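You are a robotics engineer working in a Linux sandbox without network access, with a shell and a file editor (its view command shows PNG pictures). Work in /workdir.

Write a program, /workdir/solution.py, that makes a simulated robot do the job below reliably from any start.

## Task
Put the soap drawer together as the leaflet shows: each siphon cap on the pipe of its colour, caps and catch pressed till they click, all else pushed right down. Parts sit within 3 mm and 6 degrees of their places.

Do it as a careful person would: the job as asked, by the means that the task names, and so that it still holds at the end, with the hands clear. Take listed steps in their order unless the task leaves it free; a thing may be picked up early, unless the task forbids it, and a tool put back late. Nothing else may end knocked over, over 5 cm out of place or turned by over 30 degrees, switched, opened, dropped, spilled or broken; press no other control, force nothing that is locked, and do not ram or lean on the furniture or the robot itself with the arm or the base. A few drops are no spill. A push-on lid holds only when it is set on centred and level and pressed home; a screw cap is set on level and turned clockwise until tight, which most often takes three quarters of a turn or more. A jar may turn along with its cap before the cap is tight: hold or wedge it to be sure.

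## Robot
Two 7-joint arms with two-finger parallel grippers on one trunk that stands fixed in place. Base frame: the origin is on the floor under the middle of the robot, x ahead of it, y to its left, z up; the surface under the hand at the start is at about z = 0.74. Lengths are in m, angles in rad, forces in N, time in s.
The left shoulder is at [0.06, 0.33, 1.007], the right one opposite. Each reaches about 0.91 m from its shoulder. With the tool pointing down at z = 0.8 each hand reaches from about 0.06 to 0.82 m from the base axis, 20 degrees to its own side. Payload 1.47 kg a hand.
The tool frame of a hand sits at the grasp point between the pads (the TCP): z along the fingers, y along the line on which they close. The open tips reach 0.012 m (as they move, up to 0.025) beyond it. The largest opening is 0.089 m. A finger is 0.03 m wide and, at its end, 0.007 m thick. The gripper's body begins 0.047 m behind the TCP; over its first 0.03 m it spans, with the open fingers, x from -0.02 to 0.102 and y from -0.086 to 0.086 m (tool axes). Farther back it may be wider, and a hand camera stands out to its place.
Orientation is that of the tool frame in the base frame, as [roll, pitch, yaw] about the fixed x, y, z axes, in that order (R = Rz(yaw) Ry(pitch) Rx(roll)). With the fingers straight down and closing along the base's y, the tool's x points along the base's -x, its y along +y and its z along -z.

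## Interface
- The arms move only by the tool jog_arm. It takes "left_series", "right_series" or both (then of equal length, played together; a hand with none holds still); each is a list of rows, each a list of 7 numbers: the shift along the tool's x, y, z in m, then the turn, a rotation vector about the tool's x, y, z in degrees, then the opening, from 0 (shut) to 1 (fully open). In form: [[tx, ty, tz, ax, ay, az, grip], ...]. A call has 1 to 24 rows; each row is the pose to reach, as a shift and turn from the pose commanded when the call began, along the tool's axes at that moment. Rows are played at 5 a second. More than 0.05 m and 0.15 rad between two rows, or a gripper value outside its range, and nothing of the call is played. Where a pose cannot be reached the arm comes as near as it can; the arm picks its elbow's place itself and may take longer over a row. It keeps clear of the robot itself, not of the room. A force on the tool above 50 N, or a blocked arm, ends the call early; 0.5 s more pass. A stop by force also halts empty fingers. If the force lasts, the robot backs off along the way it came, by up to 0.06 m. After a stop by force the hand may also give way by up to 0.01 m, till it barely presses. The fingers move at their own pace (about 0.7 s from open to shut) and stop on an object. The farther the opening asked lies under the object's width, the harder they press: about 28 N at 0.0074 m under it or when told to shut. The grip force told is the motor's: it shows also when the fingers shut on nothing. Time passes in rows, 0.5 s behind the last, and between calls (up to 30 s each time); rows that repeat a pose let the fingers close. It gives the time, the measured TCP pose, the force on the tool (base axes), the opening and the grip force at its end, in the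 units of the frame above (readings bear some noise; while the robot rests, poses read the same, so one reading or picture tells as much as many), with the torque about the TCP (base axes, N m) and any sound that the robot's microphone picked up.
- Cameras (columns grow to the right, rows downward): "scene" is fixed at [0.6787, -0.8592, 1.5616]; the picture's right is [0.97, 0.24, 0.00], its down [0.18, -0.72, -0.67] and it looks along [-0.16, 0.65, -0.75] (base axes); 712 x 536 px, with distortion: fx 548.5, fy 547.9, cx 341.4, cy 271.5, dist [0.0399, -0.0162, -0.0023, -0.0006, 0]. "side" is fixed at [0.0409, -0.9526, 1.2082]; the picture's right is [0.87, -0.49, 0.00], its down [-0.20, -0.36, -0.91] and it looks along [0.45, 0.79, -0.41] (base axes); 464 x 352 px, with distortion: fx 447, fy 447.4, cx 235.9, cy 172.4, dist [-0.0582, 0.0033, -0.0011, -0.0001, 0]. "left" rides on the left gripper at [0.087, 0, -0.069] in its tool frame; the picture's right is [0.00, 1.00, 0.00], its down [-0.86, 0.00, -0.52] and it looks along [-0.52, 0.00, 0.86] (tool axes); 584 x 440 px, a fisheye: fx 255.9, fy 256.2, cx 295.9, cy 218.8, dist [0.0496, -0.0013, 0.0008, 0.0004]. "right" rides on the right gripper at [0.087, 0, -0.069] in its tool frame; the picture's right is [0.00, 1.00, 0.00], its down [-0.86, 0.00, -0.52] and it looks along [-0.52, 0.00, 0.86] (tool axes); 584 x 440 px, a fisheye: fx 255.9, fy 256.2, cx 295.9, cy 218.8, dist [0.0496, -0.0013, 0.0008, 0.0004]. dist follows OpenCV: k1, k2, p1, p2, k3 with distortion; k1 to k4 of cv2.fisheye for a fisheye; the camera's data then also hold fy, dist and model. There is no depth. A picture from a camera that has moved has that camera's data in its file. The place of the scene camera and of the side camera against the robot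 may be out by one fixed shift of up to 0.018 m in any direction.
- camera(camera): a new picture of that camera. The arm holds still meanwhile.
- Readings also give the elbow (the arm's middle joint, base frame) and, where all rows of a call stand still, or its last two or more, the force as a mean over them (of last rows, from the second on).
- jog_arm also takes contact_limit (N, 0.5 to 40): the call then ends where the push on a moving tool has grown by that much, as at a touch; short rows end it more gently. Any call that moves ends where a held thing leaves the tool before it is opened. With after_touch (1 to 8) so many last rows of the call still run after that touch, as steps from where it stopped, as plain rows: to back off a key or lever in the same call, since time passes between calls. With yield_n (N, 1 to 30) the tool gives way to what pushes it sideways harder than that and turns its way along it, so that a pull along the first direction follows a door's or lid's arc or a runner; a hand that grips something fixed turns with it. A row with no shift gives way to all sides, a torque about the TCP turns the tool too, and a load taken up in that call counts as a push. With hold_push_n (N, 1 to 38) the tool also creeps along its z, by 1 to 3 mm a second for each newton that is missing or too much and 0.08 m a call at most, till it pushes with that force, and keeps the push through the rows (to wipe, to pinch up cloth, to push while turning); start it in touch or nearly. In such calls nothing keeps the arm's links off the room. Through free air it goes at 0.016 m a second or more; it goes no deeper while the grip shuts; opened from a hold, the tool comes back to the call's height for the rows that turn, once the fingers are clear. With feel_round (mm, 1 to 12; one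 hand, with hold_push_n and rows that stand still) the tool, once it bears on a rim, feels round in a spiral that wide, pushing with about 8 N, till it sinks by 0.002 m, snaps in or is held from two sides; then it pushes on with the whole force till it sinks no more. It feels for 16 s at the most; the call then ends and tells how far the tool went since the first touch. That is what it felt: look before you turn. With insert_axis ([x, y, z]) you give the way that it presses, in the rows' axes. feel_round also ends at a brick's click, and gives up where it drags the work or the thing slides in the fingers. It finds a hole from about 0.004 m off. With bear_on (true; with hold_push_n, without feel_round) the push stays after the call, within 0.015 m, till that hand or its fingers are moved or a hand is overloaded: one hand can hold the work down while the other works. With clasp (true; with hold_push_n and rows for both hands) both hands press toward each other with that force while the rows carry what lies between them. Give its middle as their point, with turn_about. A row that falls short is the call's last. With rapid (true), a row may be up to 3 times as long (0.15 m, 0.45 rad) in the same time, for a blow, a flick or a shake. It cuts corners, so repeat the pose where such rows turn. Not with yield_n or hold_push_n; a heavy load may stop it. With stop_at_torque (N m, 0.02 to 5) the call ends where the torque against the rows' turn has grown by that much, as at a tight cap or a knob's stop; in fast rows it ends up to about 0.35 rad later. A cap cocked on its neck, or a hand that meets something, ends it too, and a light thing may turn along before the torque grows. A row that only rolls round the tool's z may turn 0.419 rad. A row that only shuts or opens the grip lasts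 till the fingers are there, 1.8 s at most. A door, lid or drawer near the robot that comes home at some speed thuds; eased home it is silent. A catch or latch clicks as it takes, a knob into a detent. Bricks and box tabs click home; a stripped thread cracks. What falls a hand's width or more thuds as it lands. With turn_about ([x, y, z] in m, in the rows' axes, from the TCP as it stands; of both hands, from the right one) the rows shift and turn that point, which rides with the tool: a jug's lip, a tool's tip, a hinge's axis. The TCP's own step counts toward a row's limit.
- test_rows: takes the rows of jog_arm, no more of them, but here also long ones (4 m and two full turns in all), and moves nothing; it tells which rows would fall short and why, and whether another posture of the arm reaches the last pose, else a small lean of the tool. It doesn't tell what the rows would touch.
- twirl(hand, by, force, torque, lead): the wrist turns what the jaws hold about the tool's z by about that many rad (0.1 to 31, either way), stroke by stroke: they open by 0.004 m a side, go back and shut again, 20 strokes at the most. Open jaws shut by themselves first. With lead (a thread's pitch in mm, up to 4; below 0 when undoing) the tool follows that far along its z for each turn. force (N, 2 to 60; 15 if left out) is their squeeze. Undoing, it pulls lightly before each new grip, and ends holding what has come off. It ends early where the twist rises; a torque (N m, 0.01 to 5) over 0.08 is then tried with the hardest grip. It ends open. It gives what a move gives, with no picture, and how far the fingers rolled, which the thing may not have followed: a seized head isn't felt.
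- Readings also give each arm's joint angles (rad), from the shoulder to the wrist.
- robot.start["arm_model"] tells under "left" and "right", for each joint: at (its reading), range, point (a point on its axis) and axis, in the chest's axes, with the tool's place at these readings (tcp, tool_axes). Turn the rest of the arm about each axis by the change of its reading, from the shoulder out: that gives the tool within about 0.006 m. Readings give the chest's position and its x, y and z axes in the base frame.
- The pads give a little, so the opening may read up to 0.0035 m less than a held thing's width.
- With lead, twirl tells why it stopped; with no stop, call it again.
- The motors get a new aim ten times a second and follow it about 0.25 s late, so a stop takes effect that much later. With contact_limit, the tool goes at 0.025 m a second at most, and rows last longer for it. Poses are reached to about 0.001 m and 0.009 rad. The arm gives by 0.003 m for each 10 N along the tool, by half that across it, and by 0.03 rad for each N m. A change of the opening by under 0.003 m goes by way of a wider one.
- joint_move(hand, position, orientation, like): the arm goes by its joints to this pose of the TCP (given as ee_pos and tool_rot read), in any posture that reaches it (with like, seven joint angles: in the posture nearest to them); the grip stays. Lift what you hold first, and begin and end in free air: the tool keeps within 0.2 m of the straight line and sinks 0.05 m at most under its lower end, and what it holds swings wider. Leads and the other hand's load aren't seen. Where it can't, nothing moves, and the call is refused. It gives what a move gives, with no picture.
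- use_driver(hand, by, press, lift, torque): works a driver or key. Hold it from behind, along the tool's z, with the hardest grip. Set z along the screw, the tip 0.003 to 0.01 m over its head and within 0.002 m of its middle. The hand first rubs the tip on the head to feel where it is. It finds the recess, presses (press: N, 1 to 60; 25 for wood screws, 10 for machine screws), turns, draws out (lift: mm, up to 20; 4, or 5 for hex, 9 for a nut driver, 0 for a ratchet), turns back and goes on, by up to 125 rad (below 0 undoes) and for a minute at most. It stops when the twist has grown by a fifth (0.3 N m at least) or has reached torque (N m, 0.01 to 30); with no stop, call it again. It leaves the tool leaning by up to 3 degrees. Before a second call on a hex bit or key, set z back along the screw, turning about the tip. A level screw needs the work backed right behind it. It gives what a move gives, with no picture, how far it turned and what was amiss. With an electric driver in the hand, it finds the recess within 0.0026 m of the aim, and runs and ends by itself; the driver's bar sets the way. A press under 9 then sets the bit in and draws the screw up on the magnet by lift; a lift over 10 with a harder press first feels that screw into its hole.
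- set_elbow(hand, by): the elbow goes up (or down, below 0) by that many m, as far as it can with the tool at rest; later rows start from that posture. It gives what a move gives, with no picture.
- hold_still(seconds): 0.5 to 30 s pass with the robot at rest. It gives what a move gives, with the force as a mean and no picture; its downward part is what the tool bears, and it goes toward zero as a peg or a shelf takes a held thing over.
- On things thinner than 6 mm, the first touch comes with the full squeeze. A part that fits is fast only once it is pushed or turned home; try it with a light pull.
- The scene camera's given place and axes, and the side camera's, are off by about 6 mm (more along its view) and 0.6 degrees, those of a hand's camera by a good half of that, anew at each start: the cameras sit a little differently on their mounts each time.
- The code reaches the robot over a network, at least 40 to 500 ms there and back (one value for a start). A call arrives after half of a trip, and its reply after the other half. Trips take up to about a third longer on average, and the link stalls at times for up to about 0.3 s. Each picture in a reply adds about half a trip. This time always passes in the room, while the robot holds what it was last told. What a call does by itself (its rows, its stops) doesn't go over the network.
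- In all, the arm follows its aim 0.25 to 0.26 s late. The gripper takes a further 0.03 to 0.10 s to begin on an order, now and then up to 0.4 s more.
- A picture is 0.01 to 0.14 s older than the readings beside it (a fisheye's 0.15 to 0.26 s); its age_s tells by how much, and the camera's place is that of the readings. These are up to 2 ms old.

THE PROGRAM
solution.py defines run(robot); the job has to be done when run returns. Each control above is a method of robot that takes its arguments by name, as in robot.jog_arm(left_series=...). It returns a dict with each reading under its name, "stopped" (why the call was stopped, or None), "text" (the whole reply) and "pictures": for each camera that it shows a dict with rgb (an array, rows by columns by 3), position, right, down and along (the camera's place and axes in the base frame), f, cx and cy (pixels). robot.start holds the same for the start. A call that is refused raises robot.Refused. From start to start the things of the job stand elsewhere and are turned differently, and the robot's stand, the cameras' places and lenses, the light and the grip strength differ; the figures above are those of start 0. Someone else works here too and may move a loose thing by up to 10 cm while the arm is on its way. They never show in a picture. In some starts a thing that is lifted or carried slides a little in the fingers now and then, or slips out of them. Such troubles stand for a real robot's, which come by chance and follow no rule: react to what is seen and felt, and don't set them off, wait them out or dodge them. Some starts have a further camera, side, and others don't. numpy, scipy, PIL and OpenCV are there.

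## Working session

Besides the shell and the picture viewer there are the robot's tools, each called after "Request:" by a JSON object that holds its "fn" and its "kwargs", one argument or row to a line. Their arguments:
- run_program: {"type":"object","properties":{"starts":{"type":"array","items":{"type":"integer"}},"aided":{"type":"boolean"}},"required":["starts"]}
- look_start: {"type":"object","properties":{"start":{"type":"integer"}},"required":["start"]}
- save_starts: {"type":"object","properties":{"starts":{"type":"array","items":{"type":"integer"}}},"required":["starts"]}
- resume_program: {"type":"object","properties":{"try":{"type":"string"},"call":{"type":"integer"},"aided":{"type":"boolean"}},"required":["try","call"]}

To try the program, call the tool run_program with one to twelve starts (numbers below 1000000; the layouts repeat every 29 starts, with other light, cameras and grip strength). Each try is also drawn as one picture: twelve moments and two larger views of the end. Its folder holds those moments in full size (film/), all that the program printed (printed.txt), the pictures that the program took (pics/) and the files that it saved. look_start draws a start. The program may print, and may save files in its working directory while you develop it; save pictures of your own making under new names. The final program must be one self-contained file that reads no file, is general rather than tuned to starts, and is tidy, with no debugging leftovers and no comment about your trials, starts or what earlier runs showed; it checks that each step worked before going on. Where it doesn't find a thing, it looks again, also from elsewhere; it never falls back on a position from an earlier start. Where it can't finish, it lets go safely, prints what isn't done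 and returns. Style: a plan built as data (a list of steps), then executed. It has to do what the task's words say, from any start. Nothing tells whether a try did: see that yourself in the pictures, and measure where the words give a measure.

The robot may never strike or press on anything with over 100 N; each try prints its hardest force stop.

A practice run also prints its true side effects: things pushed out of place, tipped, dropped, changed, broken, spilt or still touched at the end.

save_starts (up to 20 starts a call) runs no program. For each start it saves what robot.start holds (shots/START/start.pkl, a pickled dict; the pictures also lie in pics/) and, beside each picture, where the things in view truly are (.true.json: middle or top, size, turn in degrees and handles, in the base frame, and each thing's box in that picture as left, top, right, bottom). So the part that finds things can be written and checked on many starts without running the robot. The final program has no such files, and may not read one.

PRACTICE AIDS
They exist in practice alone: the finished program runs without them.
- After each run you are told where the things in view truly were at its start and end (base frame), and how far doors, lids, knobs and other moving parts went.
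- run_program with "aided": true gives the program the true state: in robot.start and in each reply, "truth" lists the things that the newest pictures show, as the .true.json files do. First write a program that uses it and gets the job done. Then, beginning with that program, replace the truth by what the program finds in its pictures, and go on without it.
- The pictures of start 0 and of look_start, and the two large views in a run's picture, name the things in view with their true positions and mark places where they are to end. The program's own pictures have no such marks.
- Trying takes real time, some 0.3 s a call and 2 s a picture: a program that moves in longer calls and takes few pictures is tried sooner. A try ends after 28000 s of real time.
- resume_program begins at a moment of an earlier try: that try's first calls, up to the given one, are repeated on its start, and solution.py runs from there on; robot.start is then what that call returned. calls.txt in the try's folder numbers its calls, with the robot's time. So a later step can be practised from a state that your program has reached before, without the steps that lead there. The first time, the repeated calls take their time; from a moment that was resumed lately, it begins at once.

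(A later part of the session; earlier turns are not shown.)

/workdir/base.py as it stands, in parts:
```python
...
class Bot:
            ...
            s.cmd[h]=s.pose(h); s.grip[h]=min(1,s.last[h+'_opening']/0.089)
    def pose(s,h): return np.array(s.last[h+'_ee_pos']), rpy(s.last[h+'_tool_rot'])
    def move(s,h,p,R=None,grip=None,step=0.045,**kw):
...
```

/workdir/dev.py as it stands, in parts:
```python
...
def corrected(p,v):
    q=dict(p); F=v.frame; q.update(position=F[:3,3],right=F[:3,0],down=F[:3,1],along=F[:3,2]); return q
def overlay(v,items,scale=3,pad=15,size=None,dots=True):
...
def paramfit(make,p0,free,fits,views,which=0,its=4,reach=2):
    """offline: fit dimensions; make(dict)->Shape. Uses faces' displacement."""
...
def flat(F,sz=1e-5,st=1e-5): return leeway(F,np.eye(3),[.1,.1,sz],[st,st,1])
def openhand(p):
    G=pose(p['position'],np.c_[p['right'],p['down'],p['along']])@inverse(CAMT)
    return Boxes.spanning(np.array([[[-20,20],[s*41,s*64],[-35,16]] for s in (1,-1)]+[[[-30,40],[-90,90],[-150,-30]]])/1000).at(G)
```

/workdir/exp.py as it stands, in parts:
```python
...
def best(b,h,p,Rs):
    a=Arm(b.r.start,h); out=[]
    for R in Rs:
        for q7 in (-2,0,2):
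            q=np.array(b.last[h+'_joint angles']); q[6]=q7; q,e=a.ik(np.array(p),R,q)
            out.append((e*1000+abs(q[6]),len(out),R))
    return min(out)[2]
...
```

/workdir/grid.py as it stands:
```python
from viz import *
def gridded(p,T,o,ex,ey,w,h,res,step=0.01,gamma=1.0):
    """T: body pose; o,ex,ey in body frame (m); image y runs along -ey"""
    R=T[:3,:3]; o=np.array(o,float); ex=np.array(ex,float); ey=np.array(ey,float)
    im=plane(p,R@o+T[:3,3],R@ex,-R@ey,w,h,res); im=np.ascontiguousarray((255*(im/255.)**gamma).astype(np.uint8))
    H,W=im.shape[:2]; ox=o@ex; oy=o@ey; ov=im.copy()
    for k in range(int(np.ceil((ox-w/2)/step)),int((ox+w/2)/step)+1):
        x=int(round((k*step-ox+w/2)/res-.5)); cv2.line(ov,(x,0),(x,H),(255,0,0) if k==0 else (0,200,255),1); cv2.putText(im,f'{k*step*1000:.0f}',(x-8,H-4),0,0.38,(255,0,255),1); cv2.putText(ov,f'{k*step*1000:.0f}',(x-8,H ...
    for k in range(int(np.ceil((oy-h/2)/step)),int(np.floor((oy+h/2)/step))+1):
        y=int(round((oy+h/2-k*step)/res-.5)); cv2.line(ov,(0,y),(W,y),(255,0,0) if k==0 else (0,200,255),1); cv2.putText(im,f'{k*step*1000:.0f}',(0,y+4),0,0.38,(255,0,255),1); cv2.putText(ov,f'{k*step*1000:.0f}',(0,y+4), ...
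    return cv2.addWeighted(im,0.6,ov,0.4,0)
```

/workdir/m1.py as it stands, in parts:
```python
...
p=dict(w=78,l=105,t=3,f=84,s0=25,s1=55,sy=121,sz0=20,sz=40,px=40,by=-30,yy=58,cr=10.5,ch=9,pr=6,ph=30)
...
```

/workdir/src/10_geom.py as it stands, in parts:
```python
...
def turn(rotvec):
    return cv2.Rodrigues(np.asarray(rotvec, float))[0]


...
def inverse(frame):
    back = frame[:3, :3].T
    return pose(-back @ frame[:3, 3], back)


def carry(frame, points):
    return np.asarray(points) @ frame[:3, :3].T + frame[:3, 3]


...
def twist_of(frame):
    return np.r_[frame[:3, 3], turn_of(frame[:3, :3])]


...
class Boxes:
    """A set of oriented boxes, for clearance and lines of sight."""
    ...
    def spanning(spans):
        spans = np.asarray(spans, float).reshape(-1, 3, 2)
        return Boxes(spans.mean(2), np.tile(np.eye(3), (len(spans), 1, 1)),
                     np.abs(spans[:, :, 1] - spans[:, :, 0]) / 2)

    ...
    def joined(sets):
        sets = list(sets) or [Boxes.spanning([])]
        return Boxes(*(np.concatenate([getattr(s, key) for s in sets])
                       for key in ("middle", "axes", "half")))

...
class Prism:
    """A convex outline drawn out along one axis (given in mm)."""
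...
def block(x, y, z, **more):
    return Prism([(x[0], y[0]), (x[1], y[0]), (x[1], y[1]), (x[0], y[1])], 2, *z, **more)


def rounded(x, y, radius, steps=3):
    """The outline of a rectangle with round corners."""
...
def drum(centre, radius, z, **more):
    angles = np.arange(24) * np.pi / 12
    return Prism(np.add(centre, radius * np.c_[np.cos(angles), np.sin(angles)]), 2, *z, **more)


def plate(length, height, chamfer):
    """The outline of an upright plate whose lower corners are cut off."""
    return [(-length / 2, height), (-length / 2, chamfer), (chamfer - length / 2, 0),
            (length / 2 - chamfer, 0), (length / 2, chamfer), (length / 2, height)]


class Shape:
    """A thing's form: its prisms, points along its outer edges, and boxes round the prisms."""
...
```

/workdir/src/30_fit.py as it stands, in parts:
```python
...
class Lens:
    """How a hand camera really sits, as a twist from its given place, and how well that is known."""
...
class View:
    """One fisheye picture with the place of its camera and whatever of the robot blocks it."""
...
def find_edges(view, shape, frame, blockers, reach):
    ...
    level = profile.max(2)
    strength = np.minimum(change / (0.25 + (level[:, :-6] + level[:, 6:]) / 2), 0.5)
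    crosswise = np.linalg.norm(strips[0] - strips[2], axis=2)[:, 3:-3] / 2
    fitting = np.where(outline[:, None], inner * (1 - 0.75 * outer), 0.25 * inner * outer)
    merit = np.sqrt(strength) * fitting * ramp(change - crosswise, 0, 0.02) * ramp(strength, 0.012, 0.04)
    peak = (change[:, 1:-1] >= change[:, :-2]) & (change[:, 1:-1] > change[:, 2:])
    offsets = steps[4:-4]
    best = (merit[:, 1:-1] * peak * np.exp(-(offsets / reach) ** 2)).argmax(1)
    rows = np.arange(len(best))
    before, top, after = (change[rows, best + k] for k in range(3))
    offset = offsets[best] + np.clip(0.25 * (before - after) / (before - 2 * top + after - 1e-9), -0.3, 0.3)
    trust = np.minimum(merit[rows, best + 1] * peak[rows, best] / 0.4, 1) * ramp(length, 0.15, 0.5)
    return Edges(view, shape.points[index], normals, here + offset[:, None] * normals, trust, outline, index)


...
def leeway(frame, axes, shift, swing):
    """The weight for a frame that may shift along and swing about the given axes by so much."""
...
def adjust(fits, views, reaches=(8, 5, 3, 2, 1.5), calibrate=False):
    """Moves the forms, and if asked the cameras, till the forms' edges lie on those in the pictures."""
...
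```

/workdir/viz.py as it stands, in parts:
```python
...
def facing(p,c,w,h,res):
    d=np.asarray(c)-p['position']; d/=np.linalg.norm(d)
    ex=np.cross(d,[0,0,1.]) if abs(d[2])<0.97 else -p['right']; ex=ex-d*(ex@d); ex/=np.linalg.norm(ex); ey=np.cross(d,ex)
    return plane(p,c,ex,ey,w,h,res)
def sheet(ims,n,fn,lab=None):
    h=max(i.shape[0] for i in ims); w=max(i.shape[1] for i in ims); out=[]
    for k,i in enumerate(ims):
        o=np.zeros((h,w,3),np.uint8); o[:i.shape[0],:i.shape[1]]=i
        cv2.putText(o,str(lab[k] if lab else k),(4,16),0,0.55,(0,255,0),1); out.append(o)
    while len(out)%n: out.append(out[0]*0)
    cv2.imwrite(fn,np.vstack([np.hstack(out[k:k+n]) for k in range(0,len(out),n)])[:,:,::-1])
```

View /workdir/v/a.png

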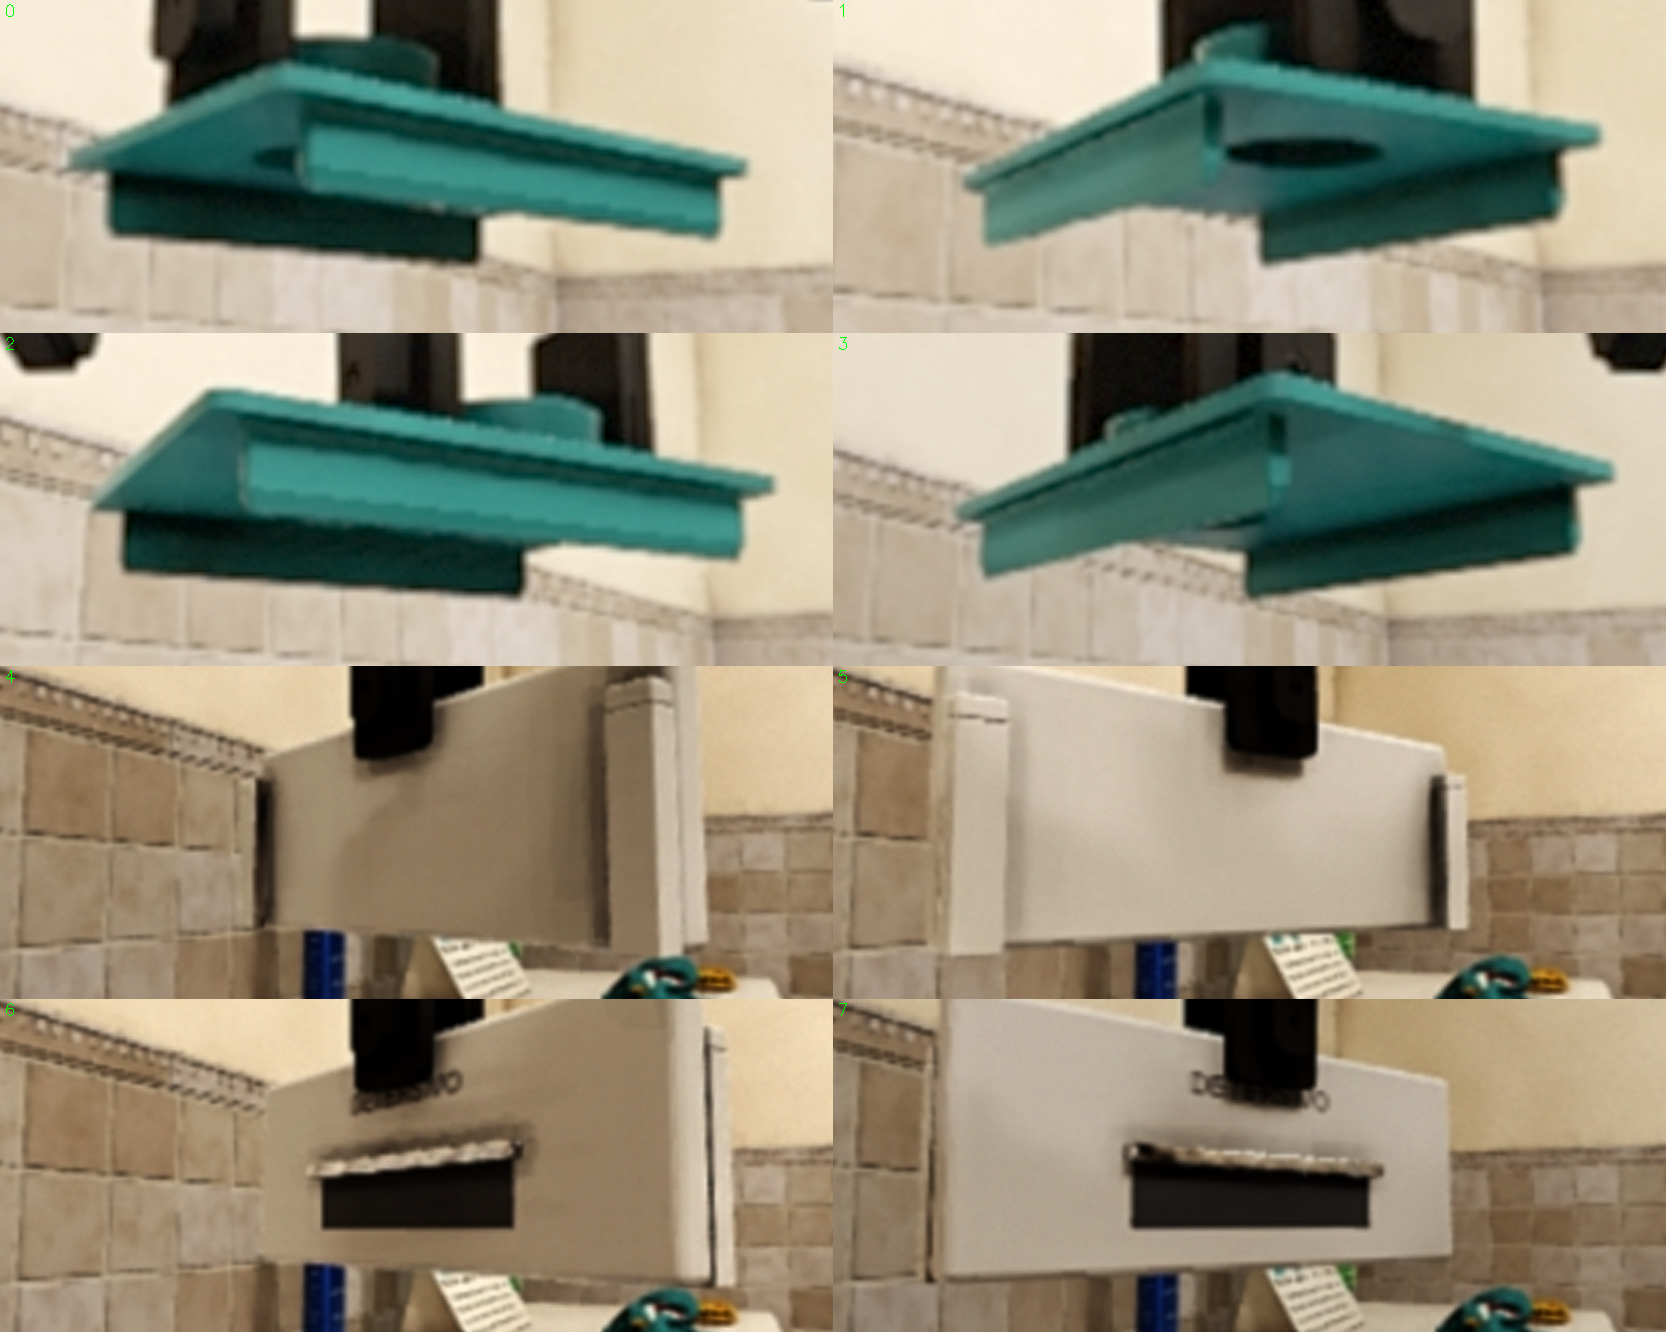

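View /workdir/v/b.png

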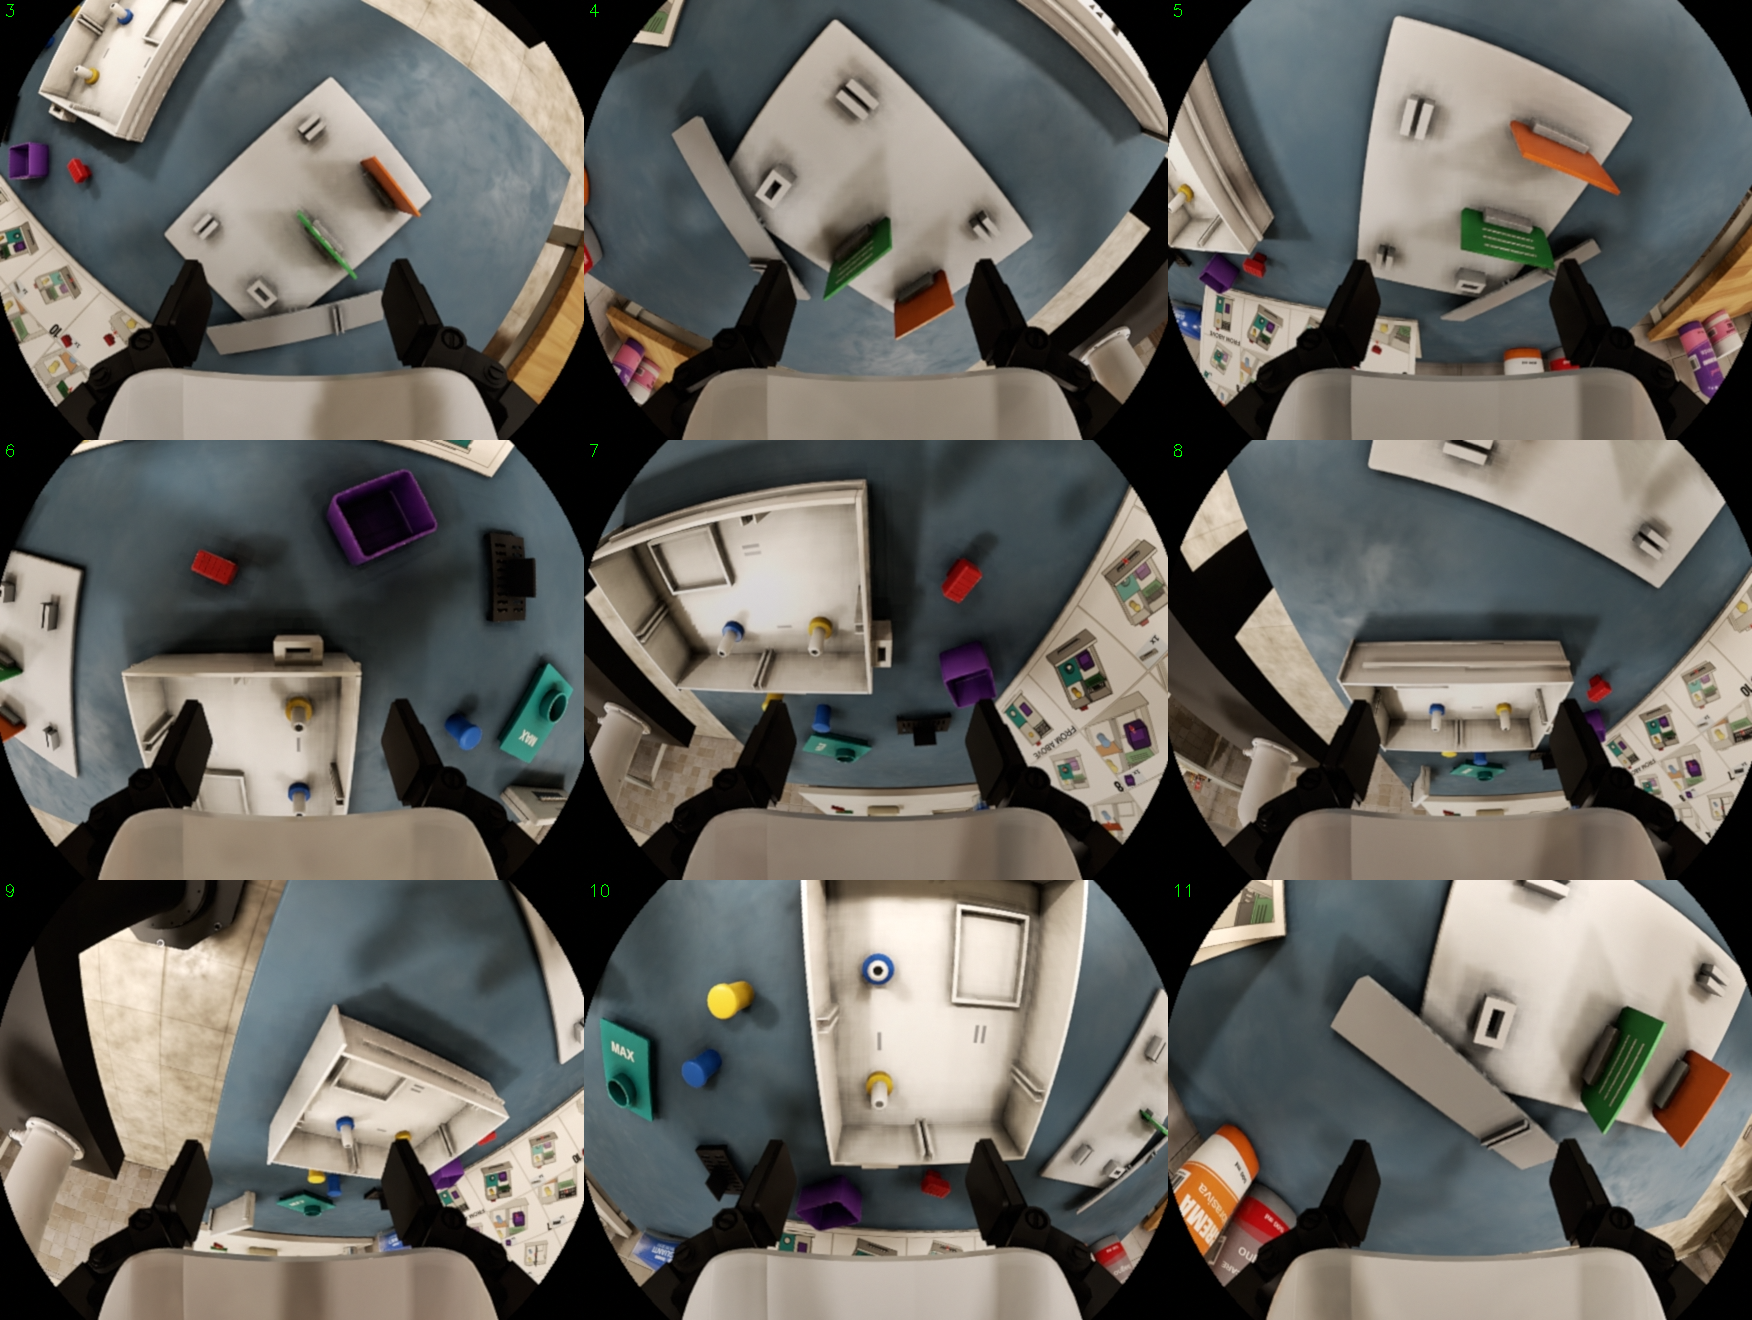

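```bash
cd /workdir; cat m1.py m3.py; ls pics shots/3 shots/3/pics start0 start0/pics; python - <<'E'
import json
d=json.load(open('shots/3/pics/'+sorted(__import__('os').listdir('shots/3/pics'))[2]))
print(str(d)[:1500])
E
```

```text
from dev import *
P=pickle.load(open('runs/004_start1/pics.pkl','rb'))
L=Lens(); V=[View(p,L,openhand(p)) for p in P[9:24]]
def shell(p):
    w,l,h,t=p['w'],p['l'],52,p['t']
    return Shape('white',[block((-w,-w+t),(-l,l),(0,h)),block((w-t,w),(-l,l),(0,h)),block((-w,w),(l-t,l),(0,h)),block((-p['f'],p['f']),(-l,-l+t),(0,h)),
      block((-w,w),(-l,l),(0,3)),block((p['s0'],p['s1']),(l,p['sy']),(p['sz0'],p['sz'])),
      drum((p['px'],p['by']),p['cr'],(3,p['ch']),colour='blue'),drum((p['px'],p['yy']),p['cr'],(3,p['ch']),colour='yellow'),
      drum((p['px'],p['by']),p['pr'],(3,p['ph'])),drum((p['px'],p['yy']),p['pr'],(3,p['ph']))])
p=dict(w=78,l=105,t=3,f=84,s0=25,s1=55,sy=121,sz0=20,sz=40,px=40,by=-30,yy=58,cr=10.5,ch=9,pr=6,ph=30)
F=pose([0.515,0.066,0.74],turn([0,0,np.radians(-99)]))@pose([0,-0.008,0])
fit=Fit(shell(p),F,flat(F),Boxes.joined([]))
for it in range(3):
    L.weight=Lens().weight
    t=time.time(); sets=adjust([fit],V,(8,5,3,2,1.5) if it==0 else (2,1.5),calibrate=True); print(time.time()-t,fit.score,L.twist*1000,np.sqrt(np.diag(np.linalg.inv(L.weight)))*1000,fit.frame[:3,3]*1000)
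    p=paramfit(shell,p,[k for k in p if k!='sz0'],[fit],V,reach=4 if it==0 else 2)
for v in V:
    f=Fit(fit.shape,fit.frame,leeway(F,np.eye(3),[.1,.1,.1],[1e-5,1e-5,1]),fit.blockers); adjust([f],[v],(3,2,1.5)); print(twist_of(inverse(fit.frame)@f.frame)*1000,round(f.score,2))
pickle.dump((L.twist,fit.frame),open('cal004L.pkl','wb'))
sheet([overlay(V[i],[(fit.shape,fit.frame)],size=(800,700)) for i in (2,5)],2,'v/a.png')
from dev import *
P=pickle.load(open('runs/004_start1/pics.pkl','rb'))
L=Lens(); L.twist,FS=pickle.load(open('cal004L.pkl','rb')); R=Lens()
V=[View(p,L if p['cam']=='left' else R,openhand(p)) for p in P]
NB=Boxes.joined([])
def at(x,y,z,yaw): return pose([x,y,z],turn([0,0,np.radians(yaw)]))
s=lambda a:(-a,a)
cup=lambda p:Shape('purple',[Prism(rounded(s(p['w']),s(p['l']),p['r']),2,0,p['h'])],2)
cover=lambda p:Shape('teal',[Prism(rounded(s(p['w']),s(p['l']),p['r']),2,p['z0'],p['z1']),drum((0,p['cy']),p['cr'],(p['z1'],p['h'])),block(s(p['sw']),s(p['sl']),(0,p['z0']))],2)
sieve=lambda p:Shape('black',[block(s(p['w']),s(p['l']),(p['z0'],p['z1'])),block(s(p['tw']),s(p['tt']),(p['z1'],p['h']))],2)
cap=lambda p:Shape('yellow',[drum((0,0),p['r'],(0,p['z'])),drum((0,0),p['R'],(p['z'],p['h']))],2)
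panel=lambda p:Shape('white',[block(s(p['w']),(p['y0'],p['y1']),(0,p['h'])),block((p['c0'],p['c1']),(p['y1'],p['y2']),(0,p['ch'])),block((-p['c1'],-p['c0']),(p['y1'],p['y2']),(0,p['ch']))],3)
M={'cup':(cup,dict(w=23,l=30,r=4,h=36),at(.638,-.173,.74,-57),range(36,40)),
'sieve':(sieve,dict(w=38,l=21.5,z0=8,z1=12,tw=16,tt=2,h=40),at(.514,-.24,.74,-168+90),range(40,44)),
'cover':(cover,dict(w=37,l=51,r=3,z0=10,z1=13,cy=-18,cr=18,h=29,sw=30,sl=44),at(.69,-.353,.74,-99),range(44,48)),
'panel':(panel,dict(w=91,y0=-7,y1=3,h=68,c0=76,c1=88,y2=11,ch=58),at(.398,-.232,.74,-99),range(48,52)),
'cap':(cap,dict(r=10,z=28,R=12,h=32),at(.537,-.104,.74,0),range(52,56))}
M['sieve']=(sieve,M['sieve'][1],at(.514,-.24,.74,-168),range(40,44))
fits={k:Fit(m[0](m[1]),m[2],flat(m[2]),NB) for k,m in M.items()}
pp={k:m[1] for k,m in M.items()}
sh=eval(open('m1.py').read().split('return ')[1].split('\np=dict')[0].replace("p['","q['"),globals()|dict(w=78,l=105,h=52,t=3,q=dict(f=84,s0=26,s1=56,sy=121,sz0=20,sz=40,px=41,by=-28,yy=60,cr=10.5,ch=12,pr=6,ph=30)))
shf=Fit(sh,FS,np.eye(6)*1e10,NB)
for it in range(3):
    R.weight=Lens().weight
    adjust([fits['cup'],fits['cap'],shf]+([fits['cover'],fits['panel']] if it else []),V[36:],(8,6,4,3,2) if it==0 else (3,2),calibrate=True); print(R.twist*1000)
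    for k,m in M.items():
        vs=[V[i] for i in m[3]]; adjust([fits[k]],vs,(6,4,3)); print(k,end=' ')
        pp[k]=paramfit(m[0],pp[k],list(pp[k]),[fits[k]],vs,reach=(6,3,2)[it],its=3)
pickle.dump((R.twist,{k:f.frame for k,f in fits.items()}),open('cal004R.pkl','wb'))
sheet([overlay(V[i],[(fits[k].shape,fits[k].frame)],size=(460,330)) for k,m in M.items() for i in m[3] if k!='cup'],4,'v/a.png')
pics:

shots/3:
pics
start.pkl

shots/3/pics:
000_left.json
000_left.png
000_left.true.json
000_right.json
000_right.png
000_right.true.json
000_scene.json
000_scene.png
000_scene.true.json
000_side.json
000_side.png
000_side.true.json

start0:
pics

start0/pics:
000_left.json
000_left.png
000_right.json
000_right.png
000_scene.json
000_scene.png
000_side.json
000_side.png
{'time_s': 0.0, 'things': [{'name': 'soap drawer shell', 'centre': [0.683, -0.05, 0.766], 'size': [0.168, 0.226, 0.052], 'yaw': -90.0, 'tilt': 0, 'foot_top_z': [0.74, 0.792], 'box': [139, 212, 251, 317]}, {'name': 'long grey divider', 'centre': [0.6, 0.131, 0.758], 'size': [0.015, 0.202, 0.048], 'yaw': 12.0, 'tilt': 90, 'foot_top_z': [0.734, 0.782], 'box': [272, 170, 322, 284]}, {'name': 'short orange divider', 'centre': [0.603, 0.224, 0.772], 'size': [0.068, 0.003, 0.048], 'yaw': -77.0, 'tilt': 0, 'foot_top_z': [0.748, 0.796], 'box': [333, 227, 380, 253]}, {'name': 'green liquid gate', 'centre': [0.681, 0.242, 0.77], 'size': [0.078, 0.003, 0.044], 'yaw': -77.0, 'tilt': 0, 'foot_top_z': [0.748, 0.792], 'box': [336, 261, 383, 287]}, {'name': 'purple gel cup', 'centre': [0.513, -0.022, 0.758], 'size': [0.046, 0.06, 0.036], 'yaw': 79.0, 'tilt': 0, 'foot_top_z': [0.74, 0.776], 'box': [181, 161, 217, 210]}, {'name': 'black powder sieve', 'centre': [0.841, -0.12, 0.76], 'size': [0.076, 0.043, 0.04], 'yaw': -76.0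, 'tilt': 0, 'foot_top_z': [0.74, 0.78]}, {'name': 'teal softener cover', 'centre': [0.664, -0.399, 0.754], 'size': [0.074, 0.102, 0.029], 'yaw': 73.0, 'tilt': 0, 'foot_top_z': [0.74, 0.769], 'box': [55, 229, 88, 271]}, {'name': 'white front panel', 'centre': [0.576, -0.274, 0.774], 'size': [0.182, 0.024, 0.068], 'yaw': -6.0, 'tilt': 0, 'foot_top_z': [0.74, 0.808], 'box': [60, 170, 115, 273]}, {'name': 'blue siphon cap', 'centre': [0.52, -0.181, 0.756], 'size': [0.024, 0.024
```

```bash
cd /workdir; cat > held.py <<'E'
from dev import *
from scipy.spatial.transform import Rotation as Rot
NB=Boxes.joined([])
def tool(p,h): return pose(p['read'][h+'_ee_pos'],Rot.from_euler('xyz',p['read'][h+'_tool_rot']).as_matrix())
def at(c,yaw): return pose(c,turn([0,0,np.radians(yaw)]))
SH=eval(open('m1.py').read().split('return ')[1].split('\np=dict')[0].replace("p['","q['"),globals()|dict(w=78,l=105,h=52,t=3,q=dict(f=84,s0=26,s1=56,sy=121,sz0=20,sz=40,px=41,by=-28,yy=60,cr=10.5,ch=12,pr=6,ph=30)))
def load(s,n=6):
    P=pickle.load(open(f'runs/006_start{s}/pics.pkl','rb')); L={'left':Lens(),'right':Lens()}
    t=[t for t in P[0]['truth'] if 'shell' in t['name']][0]
    F=at([*t['centre'][:2],0.74],t['yaw'])@pose([0,-0.008,0]); fit=Fit(SH,F,flat(F),NB)
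    V=[View(p,L[p['cam']],openhand(p)) for p in P[:n]]; adjust([fit],V,(8,5,3,2,1.5,1.5),calibrate=True)
    return P,L,fit
def rel(p,L,h):
    q=corrected(p,View(p,L[p['cam']],None)); T=inverse(tool(p,h))
    q['position']=carry(T,q['position'])
    for k in ('right','down','along'): q[k]=T[:3,:3]@q[k]
    return q
def tip(w): return 0.025-0.055+np.sqrt(0.055**2-(w/2-0.009)**2)
def fingers(w):
    t=tip(w)*1000; w=w*500
    return Boxes.spanning(np.array([[[-16.5,16.5],[s*w,s*(w+8)],[-40,t+1]] for s in (1,-1)]+[[[-10,10],[s*w,s*(w+14)],[-40,t-11]] for s in (1,-1)])/1000)
FLIP=turn([np.pi,0,0])
E
cat > a.py <<'E'
from held import *
s=lambda a:(-a,a)
Q,L,f=load(6); print(f.score,L['left'].twist*1000,L['right'].twist*1000)
P,K,f=load(24); print(f.score,K['left'].twist*1000,K['right'].twist*1000)
out=[]
def go(name,S,L,h,ids,make,p,F,w,free=None):
    L0=Lens(); V=[View(rel(S[i],L,h),L0,fingers(w)) for i in ids]
    fit=Fit(make(p),F,leeway(F,np.eye(3),[.01,.01,.01],[.02,.02,.02]),NB); adjust([fit],V,(6,4,3))
    print(name,end=' ')
    for r in (4,2): p=paramfit(make,p,free or list(p),[fit],V,reach=r,its=3)
    print(twist_of(inverse(F)@fit.frame)*1000,fit.score)
    out.extend(overlay(v,[(fit.shape,fit.frame)],size=(360,260)) for v in V); return fit.frame
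cover=lambda p:Shape('teal',[Prism(rounded(s(p['w']),s(p['l']),3.4),2,p['z0'],p['z1']),drum((0,p['cy']),18,(p['z1'],29)),block((p['a'],p['b']),(p['y0'],p['y1']),(0,p['z0'])),block((-p['b'],-p['a']),(p['y0'],p['y1']),(0,p['z0']))],2)
Fc=go('cover',Q,L,'right',[25,26,27,28,29],cover,dict(w=37,l=51,z0=12,z1=15,cy=-18,a=30,b=33,y0=-45,y1=45),pose([-.0008,-.0178,.0262+.0145],turn([0,np.pi,0])),.036)
cap=lambda p:Shape('yellow',[drum((0,0),p['r'],(0,p['z'])),drum((0,0),p['R'],(p['z'],p['h']))],2)
go('cap',Q,L,'right',[7,8,9,10,11],cap,dict(r=10,z=28,R=12,h=32),pose([0,0,.0248+.016],FLIP),.024)
sieve=lambda p:Shape('black',[block(s(p['w']),s(p['l']),(p['z0'],p['z1'])),block(s(p['tw']),s(2),(p['z1'],40)),block((p['a'],p['w']),s(p['l']),(0,p['z0'])),block((-p['w'],-p['a']),s(p['l']),(0,p['z0']))],2)
go('sieve',Q,L,'right',[19,20,21,22,23],sieve,dict(w=38,l=21.5,z0=8,z1=11,tw=15,a=34),pose([0,0,.0288+.02],FLIP),.0046)
catch=lambda p:Shape('red',[block(s(14),s(p['l']),(p['z'],p['h'])),block(s(p['a']),s(p['b']),(0,p['z']))],2)
go('catch',P,K,'left',[19,20,21,22,23],catch,dict(l=7.5,z=16,h=27,a=8,b=3.5),pose([0,0,.0266+.014],FLIP@turn([0,0,np.pi/2])),.028)
pl=lambda p:Shape('orange',[Prism(plate(p['l'],p['h'],p['c']),0,-1.5,1.5)],2)
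go('orange',P,K,'left',[13,14,15,16,17],pl,dict(l=68,h=48,c=4),pose([0,0,.0308+.024],FLIP@turn([0,0,np.pi/2])),.003)
cup=lambda p:Shape('purple',[Prism(rounded(s(p['w']),s(p['l']),p['r']),2,0,p['h'])],2)
go('cup',Q,L,'right',[13,14,15,16,17],cup,dict(w=23,l=30,r=4,h=36),pose([0,0,.0277+.018],FLIP@turn([0,0,np.pi/2])),.046)
sheet(out,5,'v/a.png')
E
python a.py
```

```text
0.4516784263056267 [ 0.606  1.217  0.703 -4.905 -0.167 -2.169] [ 2.574 -1.29  -0.845 -2.922 -1.659  1.564]
0.5778391358964923 [-1.614 -0.757  6.369  2.347 -1.631 -1.832] [ 1.45   2.731 -0.673 -2.336 -5.483  1.227]
cover w=37.19(0.26) l=50.97(0.32) z0=11.83(0.19) z1=14.84(0.20) cy=-18.15(1.49) a=31.43(0.52) b=31.80(0.35) y0=-45.58(0.62) y1=44.69(0.53)
w=37.47(0.21) l=51.13(0.31) z0=11.69(0.17) z1=14.71(0.18) cy=-18.31(1.82) a=31.38(0.23) b=31.40(0.47) y0=-45.84(0.55) y1=44.63(0.54)
[ 0.39   0.487  0.319 -1.783 -2.157 -2.328] 0.20576922651001062
cap r=9.94(0.11) z=26.86(0.46) R=11.96(0.26) h=31.01(0.28)
r=9.90(0.11) z=26.68(0.45) R=11.96(0.26) h=30.91(0.27)
[-0.315  0.074  0.554  8.29  -4.027 -0.673] 0.4475048602976274
sieve w=37.67(0.18) l=21.25(0.13) z0=7.68(0.12) z1=10.31(0.10) tw=14.78(0.23) a=34.20(0.33)
w=37.66(0.17) l=21.08(0.14) z0=7.66(0.12) z1=10.32(0.10) tw=14.65(0.23) a=34.22(0.33)
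[ -0.366  -0.082   0.821   0.033   1.031 -11.551] 0.5991490498166865
catch l=6.84(0.33) z=15.50(0.33) h=27.51(0.27) a=7.93(0.16) b=2.51(0.21)
l=6.65(0.29) z=15.26(0.33) h=27.63(0.26) a=7.96(0.16) b=2.37(0.21)
[-0.228 -0.347  0.583 11.575 -2.338 -9.884] 0.4629254758779853
orange l=66.77(0.21) h=47.31(0.18) c=3.89(0.34)
l=66.63(0.20) h=47.12(0.17) c=3.94(0.33)
[-0.101  0.198  0.061  2.696 -5.153  1.243] 0.7059334509140347
cup w=22.66(0.14) l=29.25(0.19) r=4.13(0.45) h=35.26(0.25)
w=22.56(0.14) l=29.15(0.17) r=4.05(0.46) h=34.78(0.24)
[ -0.196  -0.178   1.034 -14.262  11.786   6.342] 0.335184322757707
```

View /workdir/v/a.png

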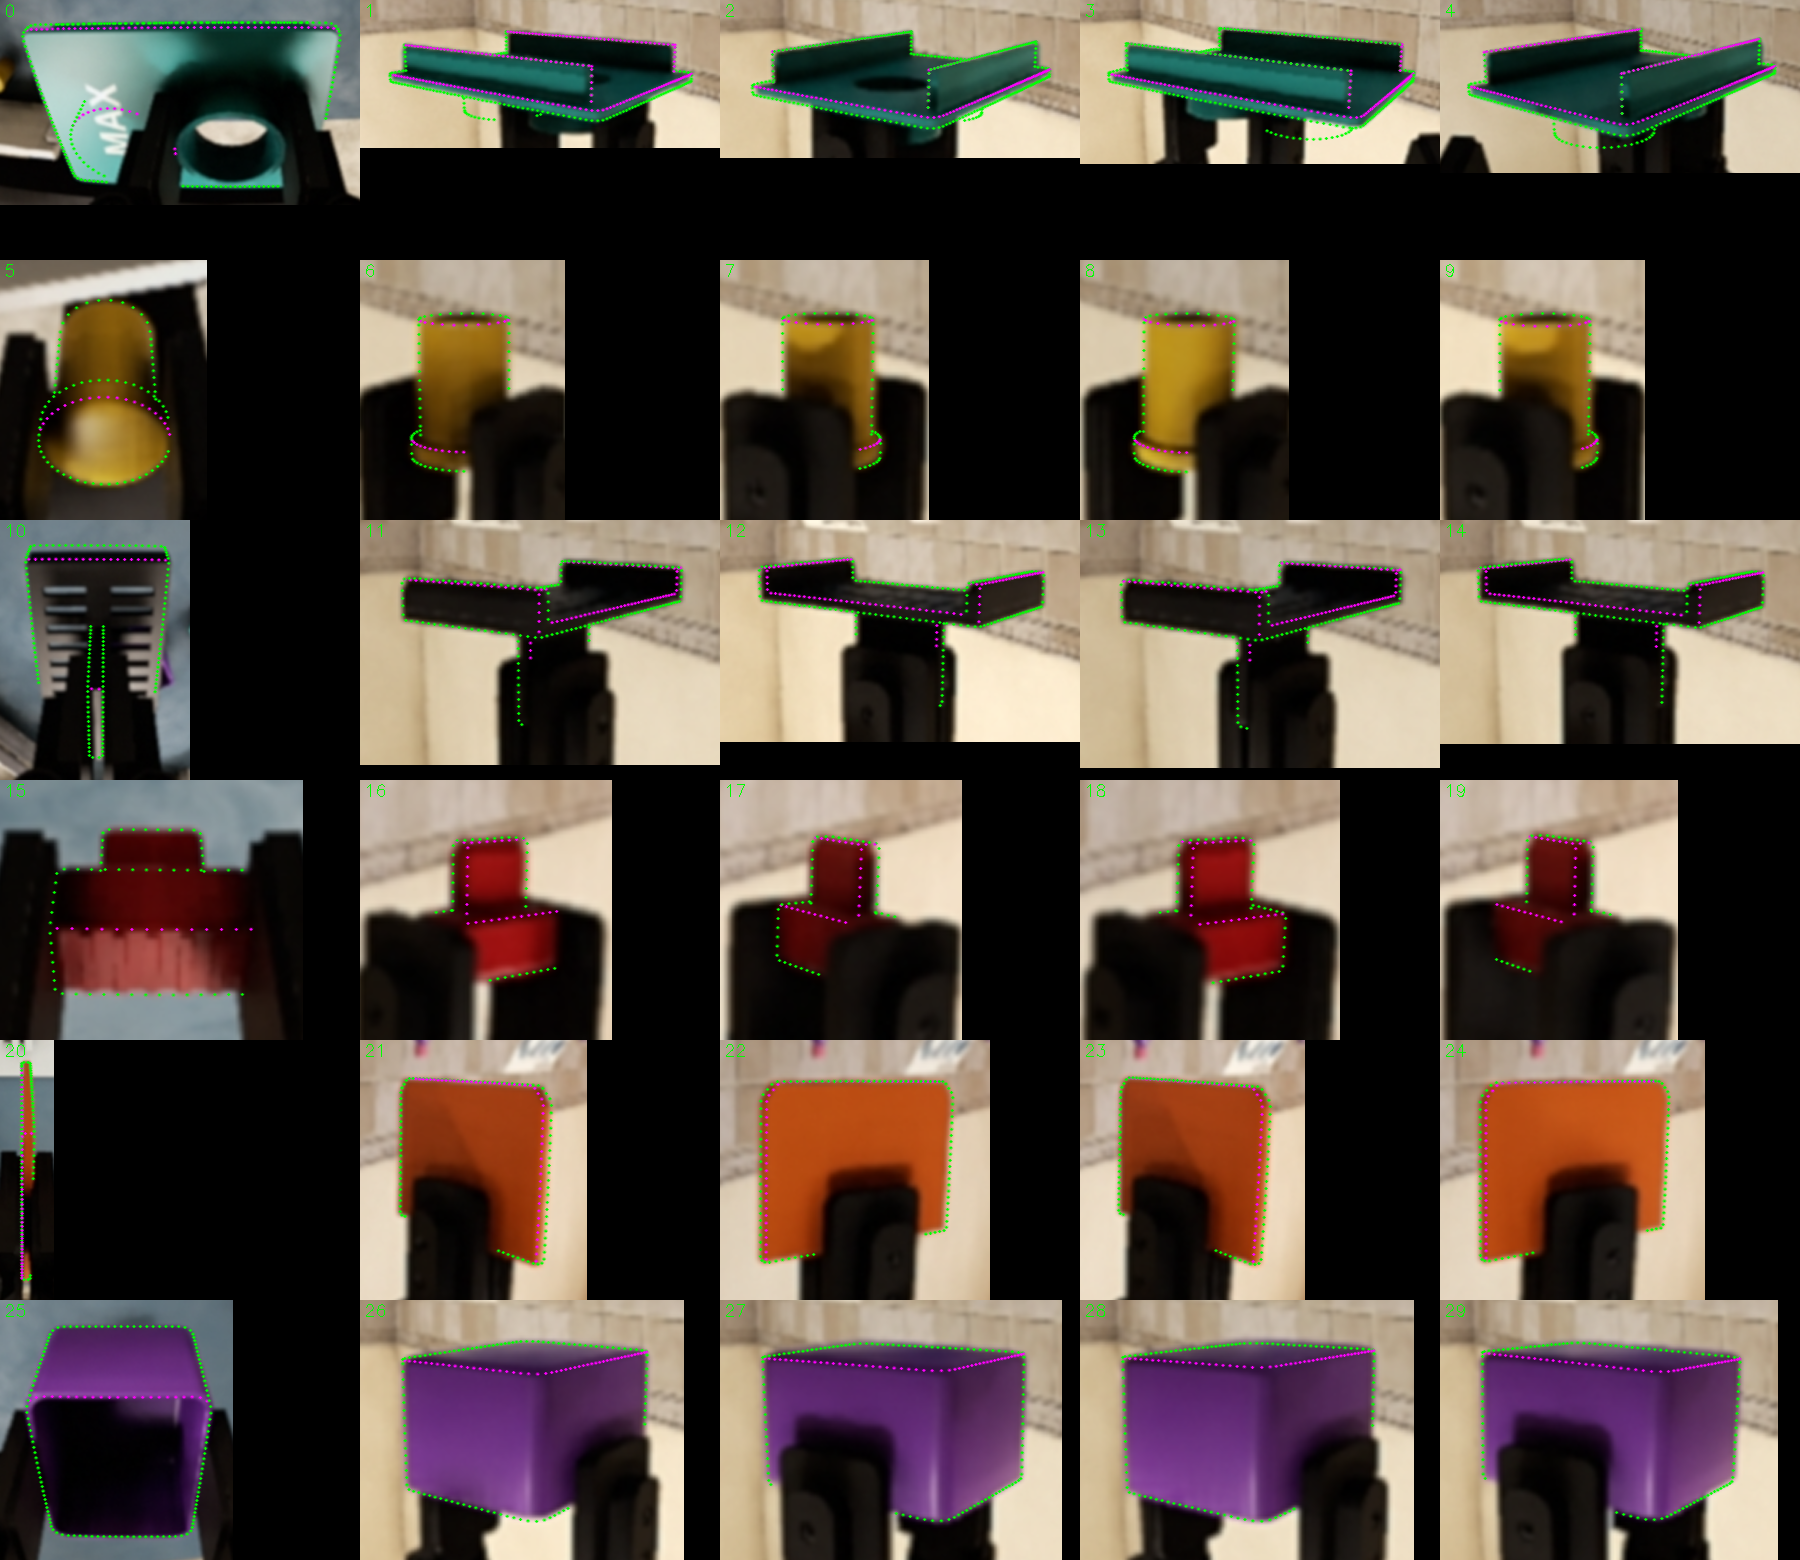

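```bash
cd /workdir; cp a.py fitheld.py; sed -i 's/pose(\[-.0008,-.0178,.0262+.0145\],turn(\[0,np.pi,0\]))/pose([-.0008,-.0178,.0262+.0145],turn([np.pi,0,0]))/' fitheld.py
cp src/30_fit.py /tmp/30_fit.bak
for G in 1.0 1.6 2.2; do
python - <<E
s=open('/tmp/30_fit.bak').read()
s=s.replace("    rows = np.arange(len(best))\n    before, top, after = (change[rows, best + k] for k in range(3))\n    offset = offsets[best] + np.clip(0.25 * (before - after) / (before - 2 * top + after - 1e-9), -0.3, 0.3)\n",
"""    rows = np.arange(len(best))
    light = profile[rows[:, None], best[:, None] + np.arange(9)] ** $G
    rise = light[:, -1] - light[:, 0]
    passed = ((light - light[:, :1]) * rise[:, None]).sum(2) / ((rise * rise).sum(1)[:, None] + 1e-9)
    offset = offsets[best] + np.clip(2.25 - passed.clip(0, 1).sum(1) / 2, -1, 1)
""")
open('src/30_fit.py','w').write(s)
E
echo == $G; python fitheld.py | awk 'NR<3 || NR%3==1'; done
```

```text
== 1.0
0.45002855548969595 [ 0.664  1.111  0.731 -4.912 -0.198 -2.206] [ 2.515 -1.212 -0.788 -2.255 -1.789  1.815]
0.579549601102945 [-1.702 -0.677  6.384  2.813 -1.344 -2.268] [ 1.234  3.009 -0.572 -1.279 -4.51   1.062]
w=37.52(0.20) l=51.17(0.30) z0=11.68(0.14) z1=14.66(0.15) cy=-17.63(0.37) a=31.19(0.43) b=31.43(0.20) y0=-44.43(0.51) y1=45.55(0.59)
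r=9.83(0.11) z=26.99(0.48) R=12.02(0.27) h=31.05(0.28)
w=37.64(0.18) l=21.16(0.15) z0=7.66(0.12) z1=10.30(0.10) tw=14.62(0.26) a=34.25(0.32)
l=6.74(0.31) z=15.30(0.34) h=27.64(0.26) a=7.96(0.16) b=2.37(0.21)
l=66.79(0.20) h=47.15(0.17) c=3.98(0.35)
w=22.49(0.15) l=29.06(0.17) r=3.87(0.48) h=34.87(0.25)
== 1.6
0.44624256791292355 [ 0.529  1.296  0.442 -4.615  0.142 -2.613] [ 2.783 -1.042 -1.166 -2.005 -2.65   1.324]
0.5772077605867957 [-1.624 -0.532  6.152  3.198 -1.629 -2.092] [ 1.     3.372 -0.861 -0.022 -3.639  1.244]
w=37.47(0.21) l=51.40(0.28) z0=11.84(0.15) z1=14.59(0.15) cy=-18.25(0.40) a=31.55(0.43) b=31.66(0.29) y0=-45.23(0.50) y1=45.39(0.56)
r=9.94(0.10) z=27.20(0.46) R=11.94(0.25) h=30.96(0.27)
w=37.75(0.17) l=21.24(0.15) z0=7.73(0.13) z1=10.67(0.10) tw=14.99(0.23) a=34.41(0.31)
l=6.55(0.33) z=15.47(0.39) h=27.72(0.27) a=8.11(0.16) b=2.47(0.22)
l=67.22(0.20) h=47.47(0.16) c=4.11(0.35)
w=22.51(0.15) l=29.24(0.17) r=3.74(0.48) h=34.79(0.25)
== 2.2
0.44841340934463647 [ 0.374  1.48   0.217 -4.39   0.453 -2.52 ] [ 3.003 -0.929 -1.464 -2.076 -3.447  0.707]
0.5778102587964233 [-1.516 -0.44   5.945  3.325 -2.059 -2.182] [ 0.711  3.638 -1.108  0.804 -2.522  1.463]
w=37.13(0.21) l=51.21(0.27) z0=12.11(0.15) z1=14.75(0.15) cy=-18.04(0.40) a=31.74(0.44) b=32.72(0.39) y0=-45.44(0.51) y1=44.97(0.50)
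r=10.01(0.10) z=27.53(0.43) R=11.79(0.24) h=31.01(0.27)
w=37.86(0.16) l=21.44(0.16) z0=7.76(0.13) z1=10.92(0.10) tw=15.30(0.20) a=34.47(0.32)
l=6.99(0.39) z=15.90(0.38) h=27.52(0.29) a=8.18(0.17) b=2.61(0.25)
l=67.69(0.20) h=47.65(0.17) c=4.24(0.36)
w=22.54(0.14) l=29.30(0.17) r=3.47(0.47) h=34.88(0.24)
```

```bash
cd /workdir; cat > a.py <<'E'
from held import *
Q,L,f=load(6)
F=pose([-.0005,0.0012,.0449+.034],turn([0,np.pi,0]))
for i in (31,32,33,34,35): print(i,carry(inverse(F),rel(Q[i],L,'right')['position'])*1000)
r=0.00011
C={i:rel(Q[i],L,'right') for i in (31,32,33,34,35)}
P=pickle.load(open('runs/004_start1/pics.pkl','rb')); R=Lens(); R.twist,FF=pickle.load(open('cal004R.pkl','rb'))
D={i:corrected(P[i],View(P[i],R,None)) for i in range(48,52)}; G=FF['panel']
for i in D: print(i,carry(inverse(G),D[i]['position'])*1000)
sheet([facing(D[i],carry(G,[0,0,.03]),.22,.16,.00025) for i in D],2,'v/b.png')
E
python a.py
```

```text
31 [-89.008   1.266 148.449]
32 [-173.594  139.716   13.57 ]
33 [140.942 171.886  13.779]
34 [ 173.491 -141.469   13.123]
35 [-141.255 -174.813   13.997]
48 [  21.175 -137.318  195.657]
49 [124.78  -39.695 202.262]
50 [-131.185  -45.583  195.135]
51 [  0.01   -3.012 245.308]
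```

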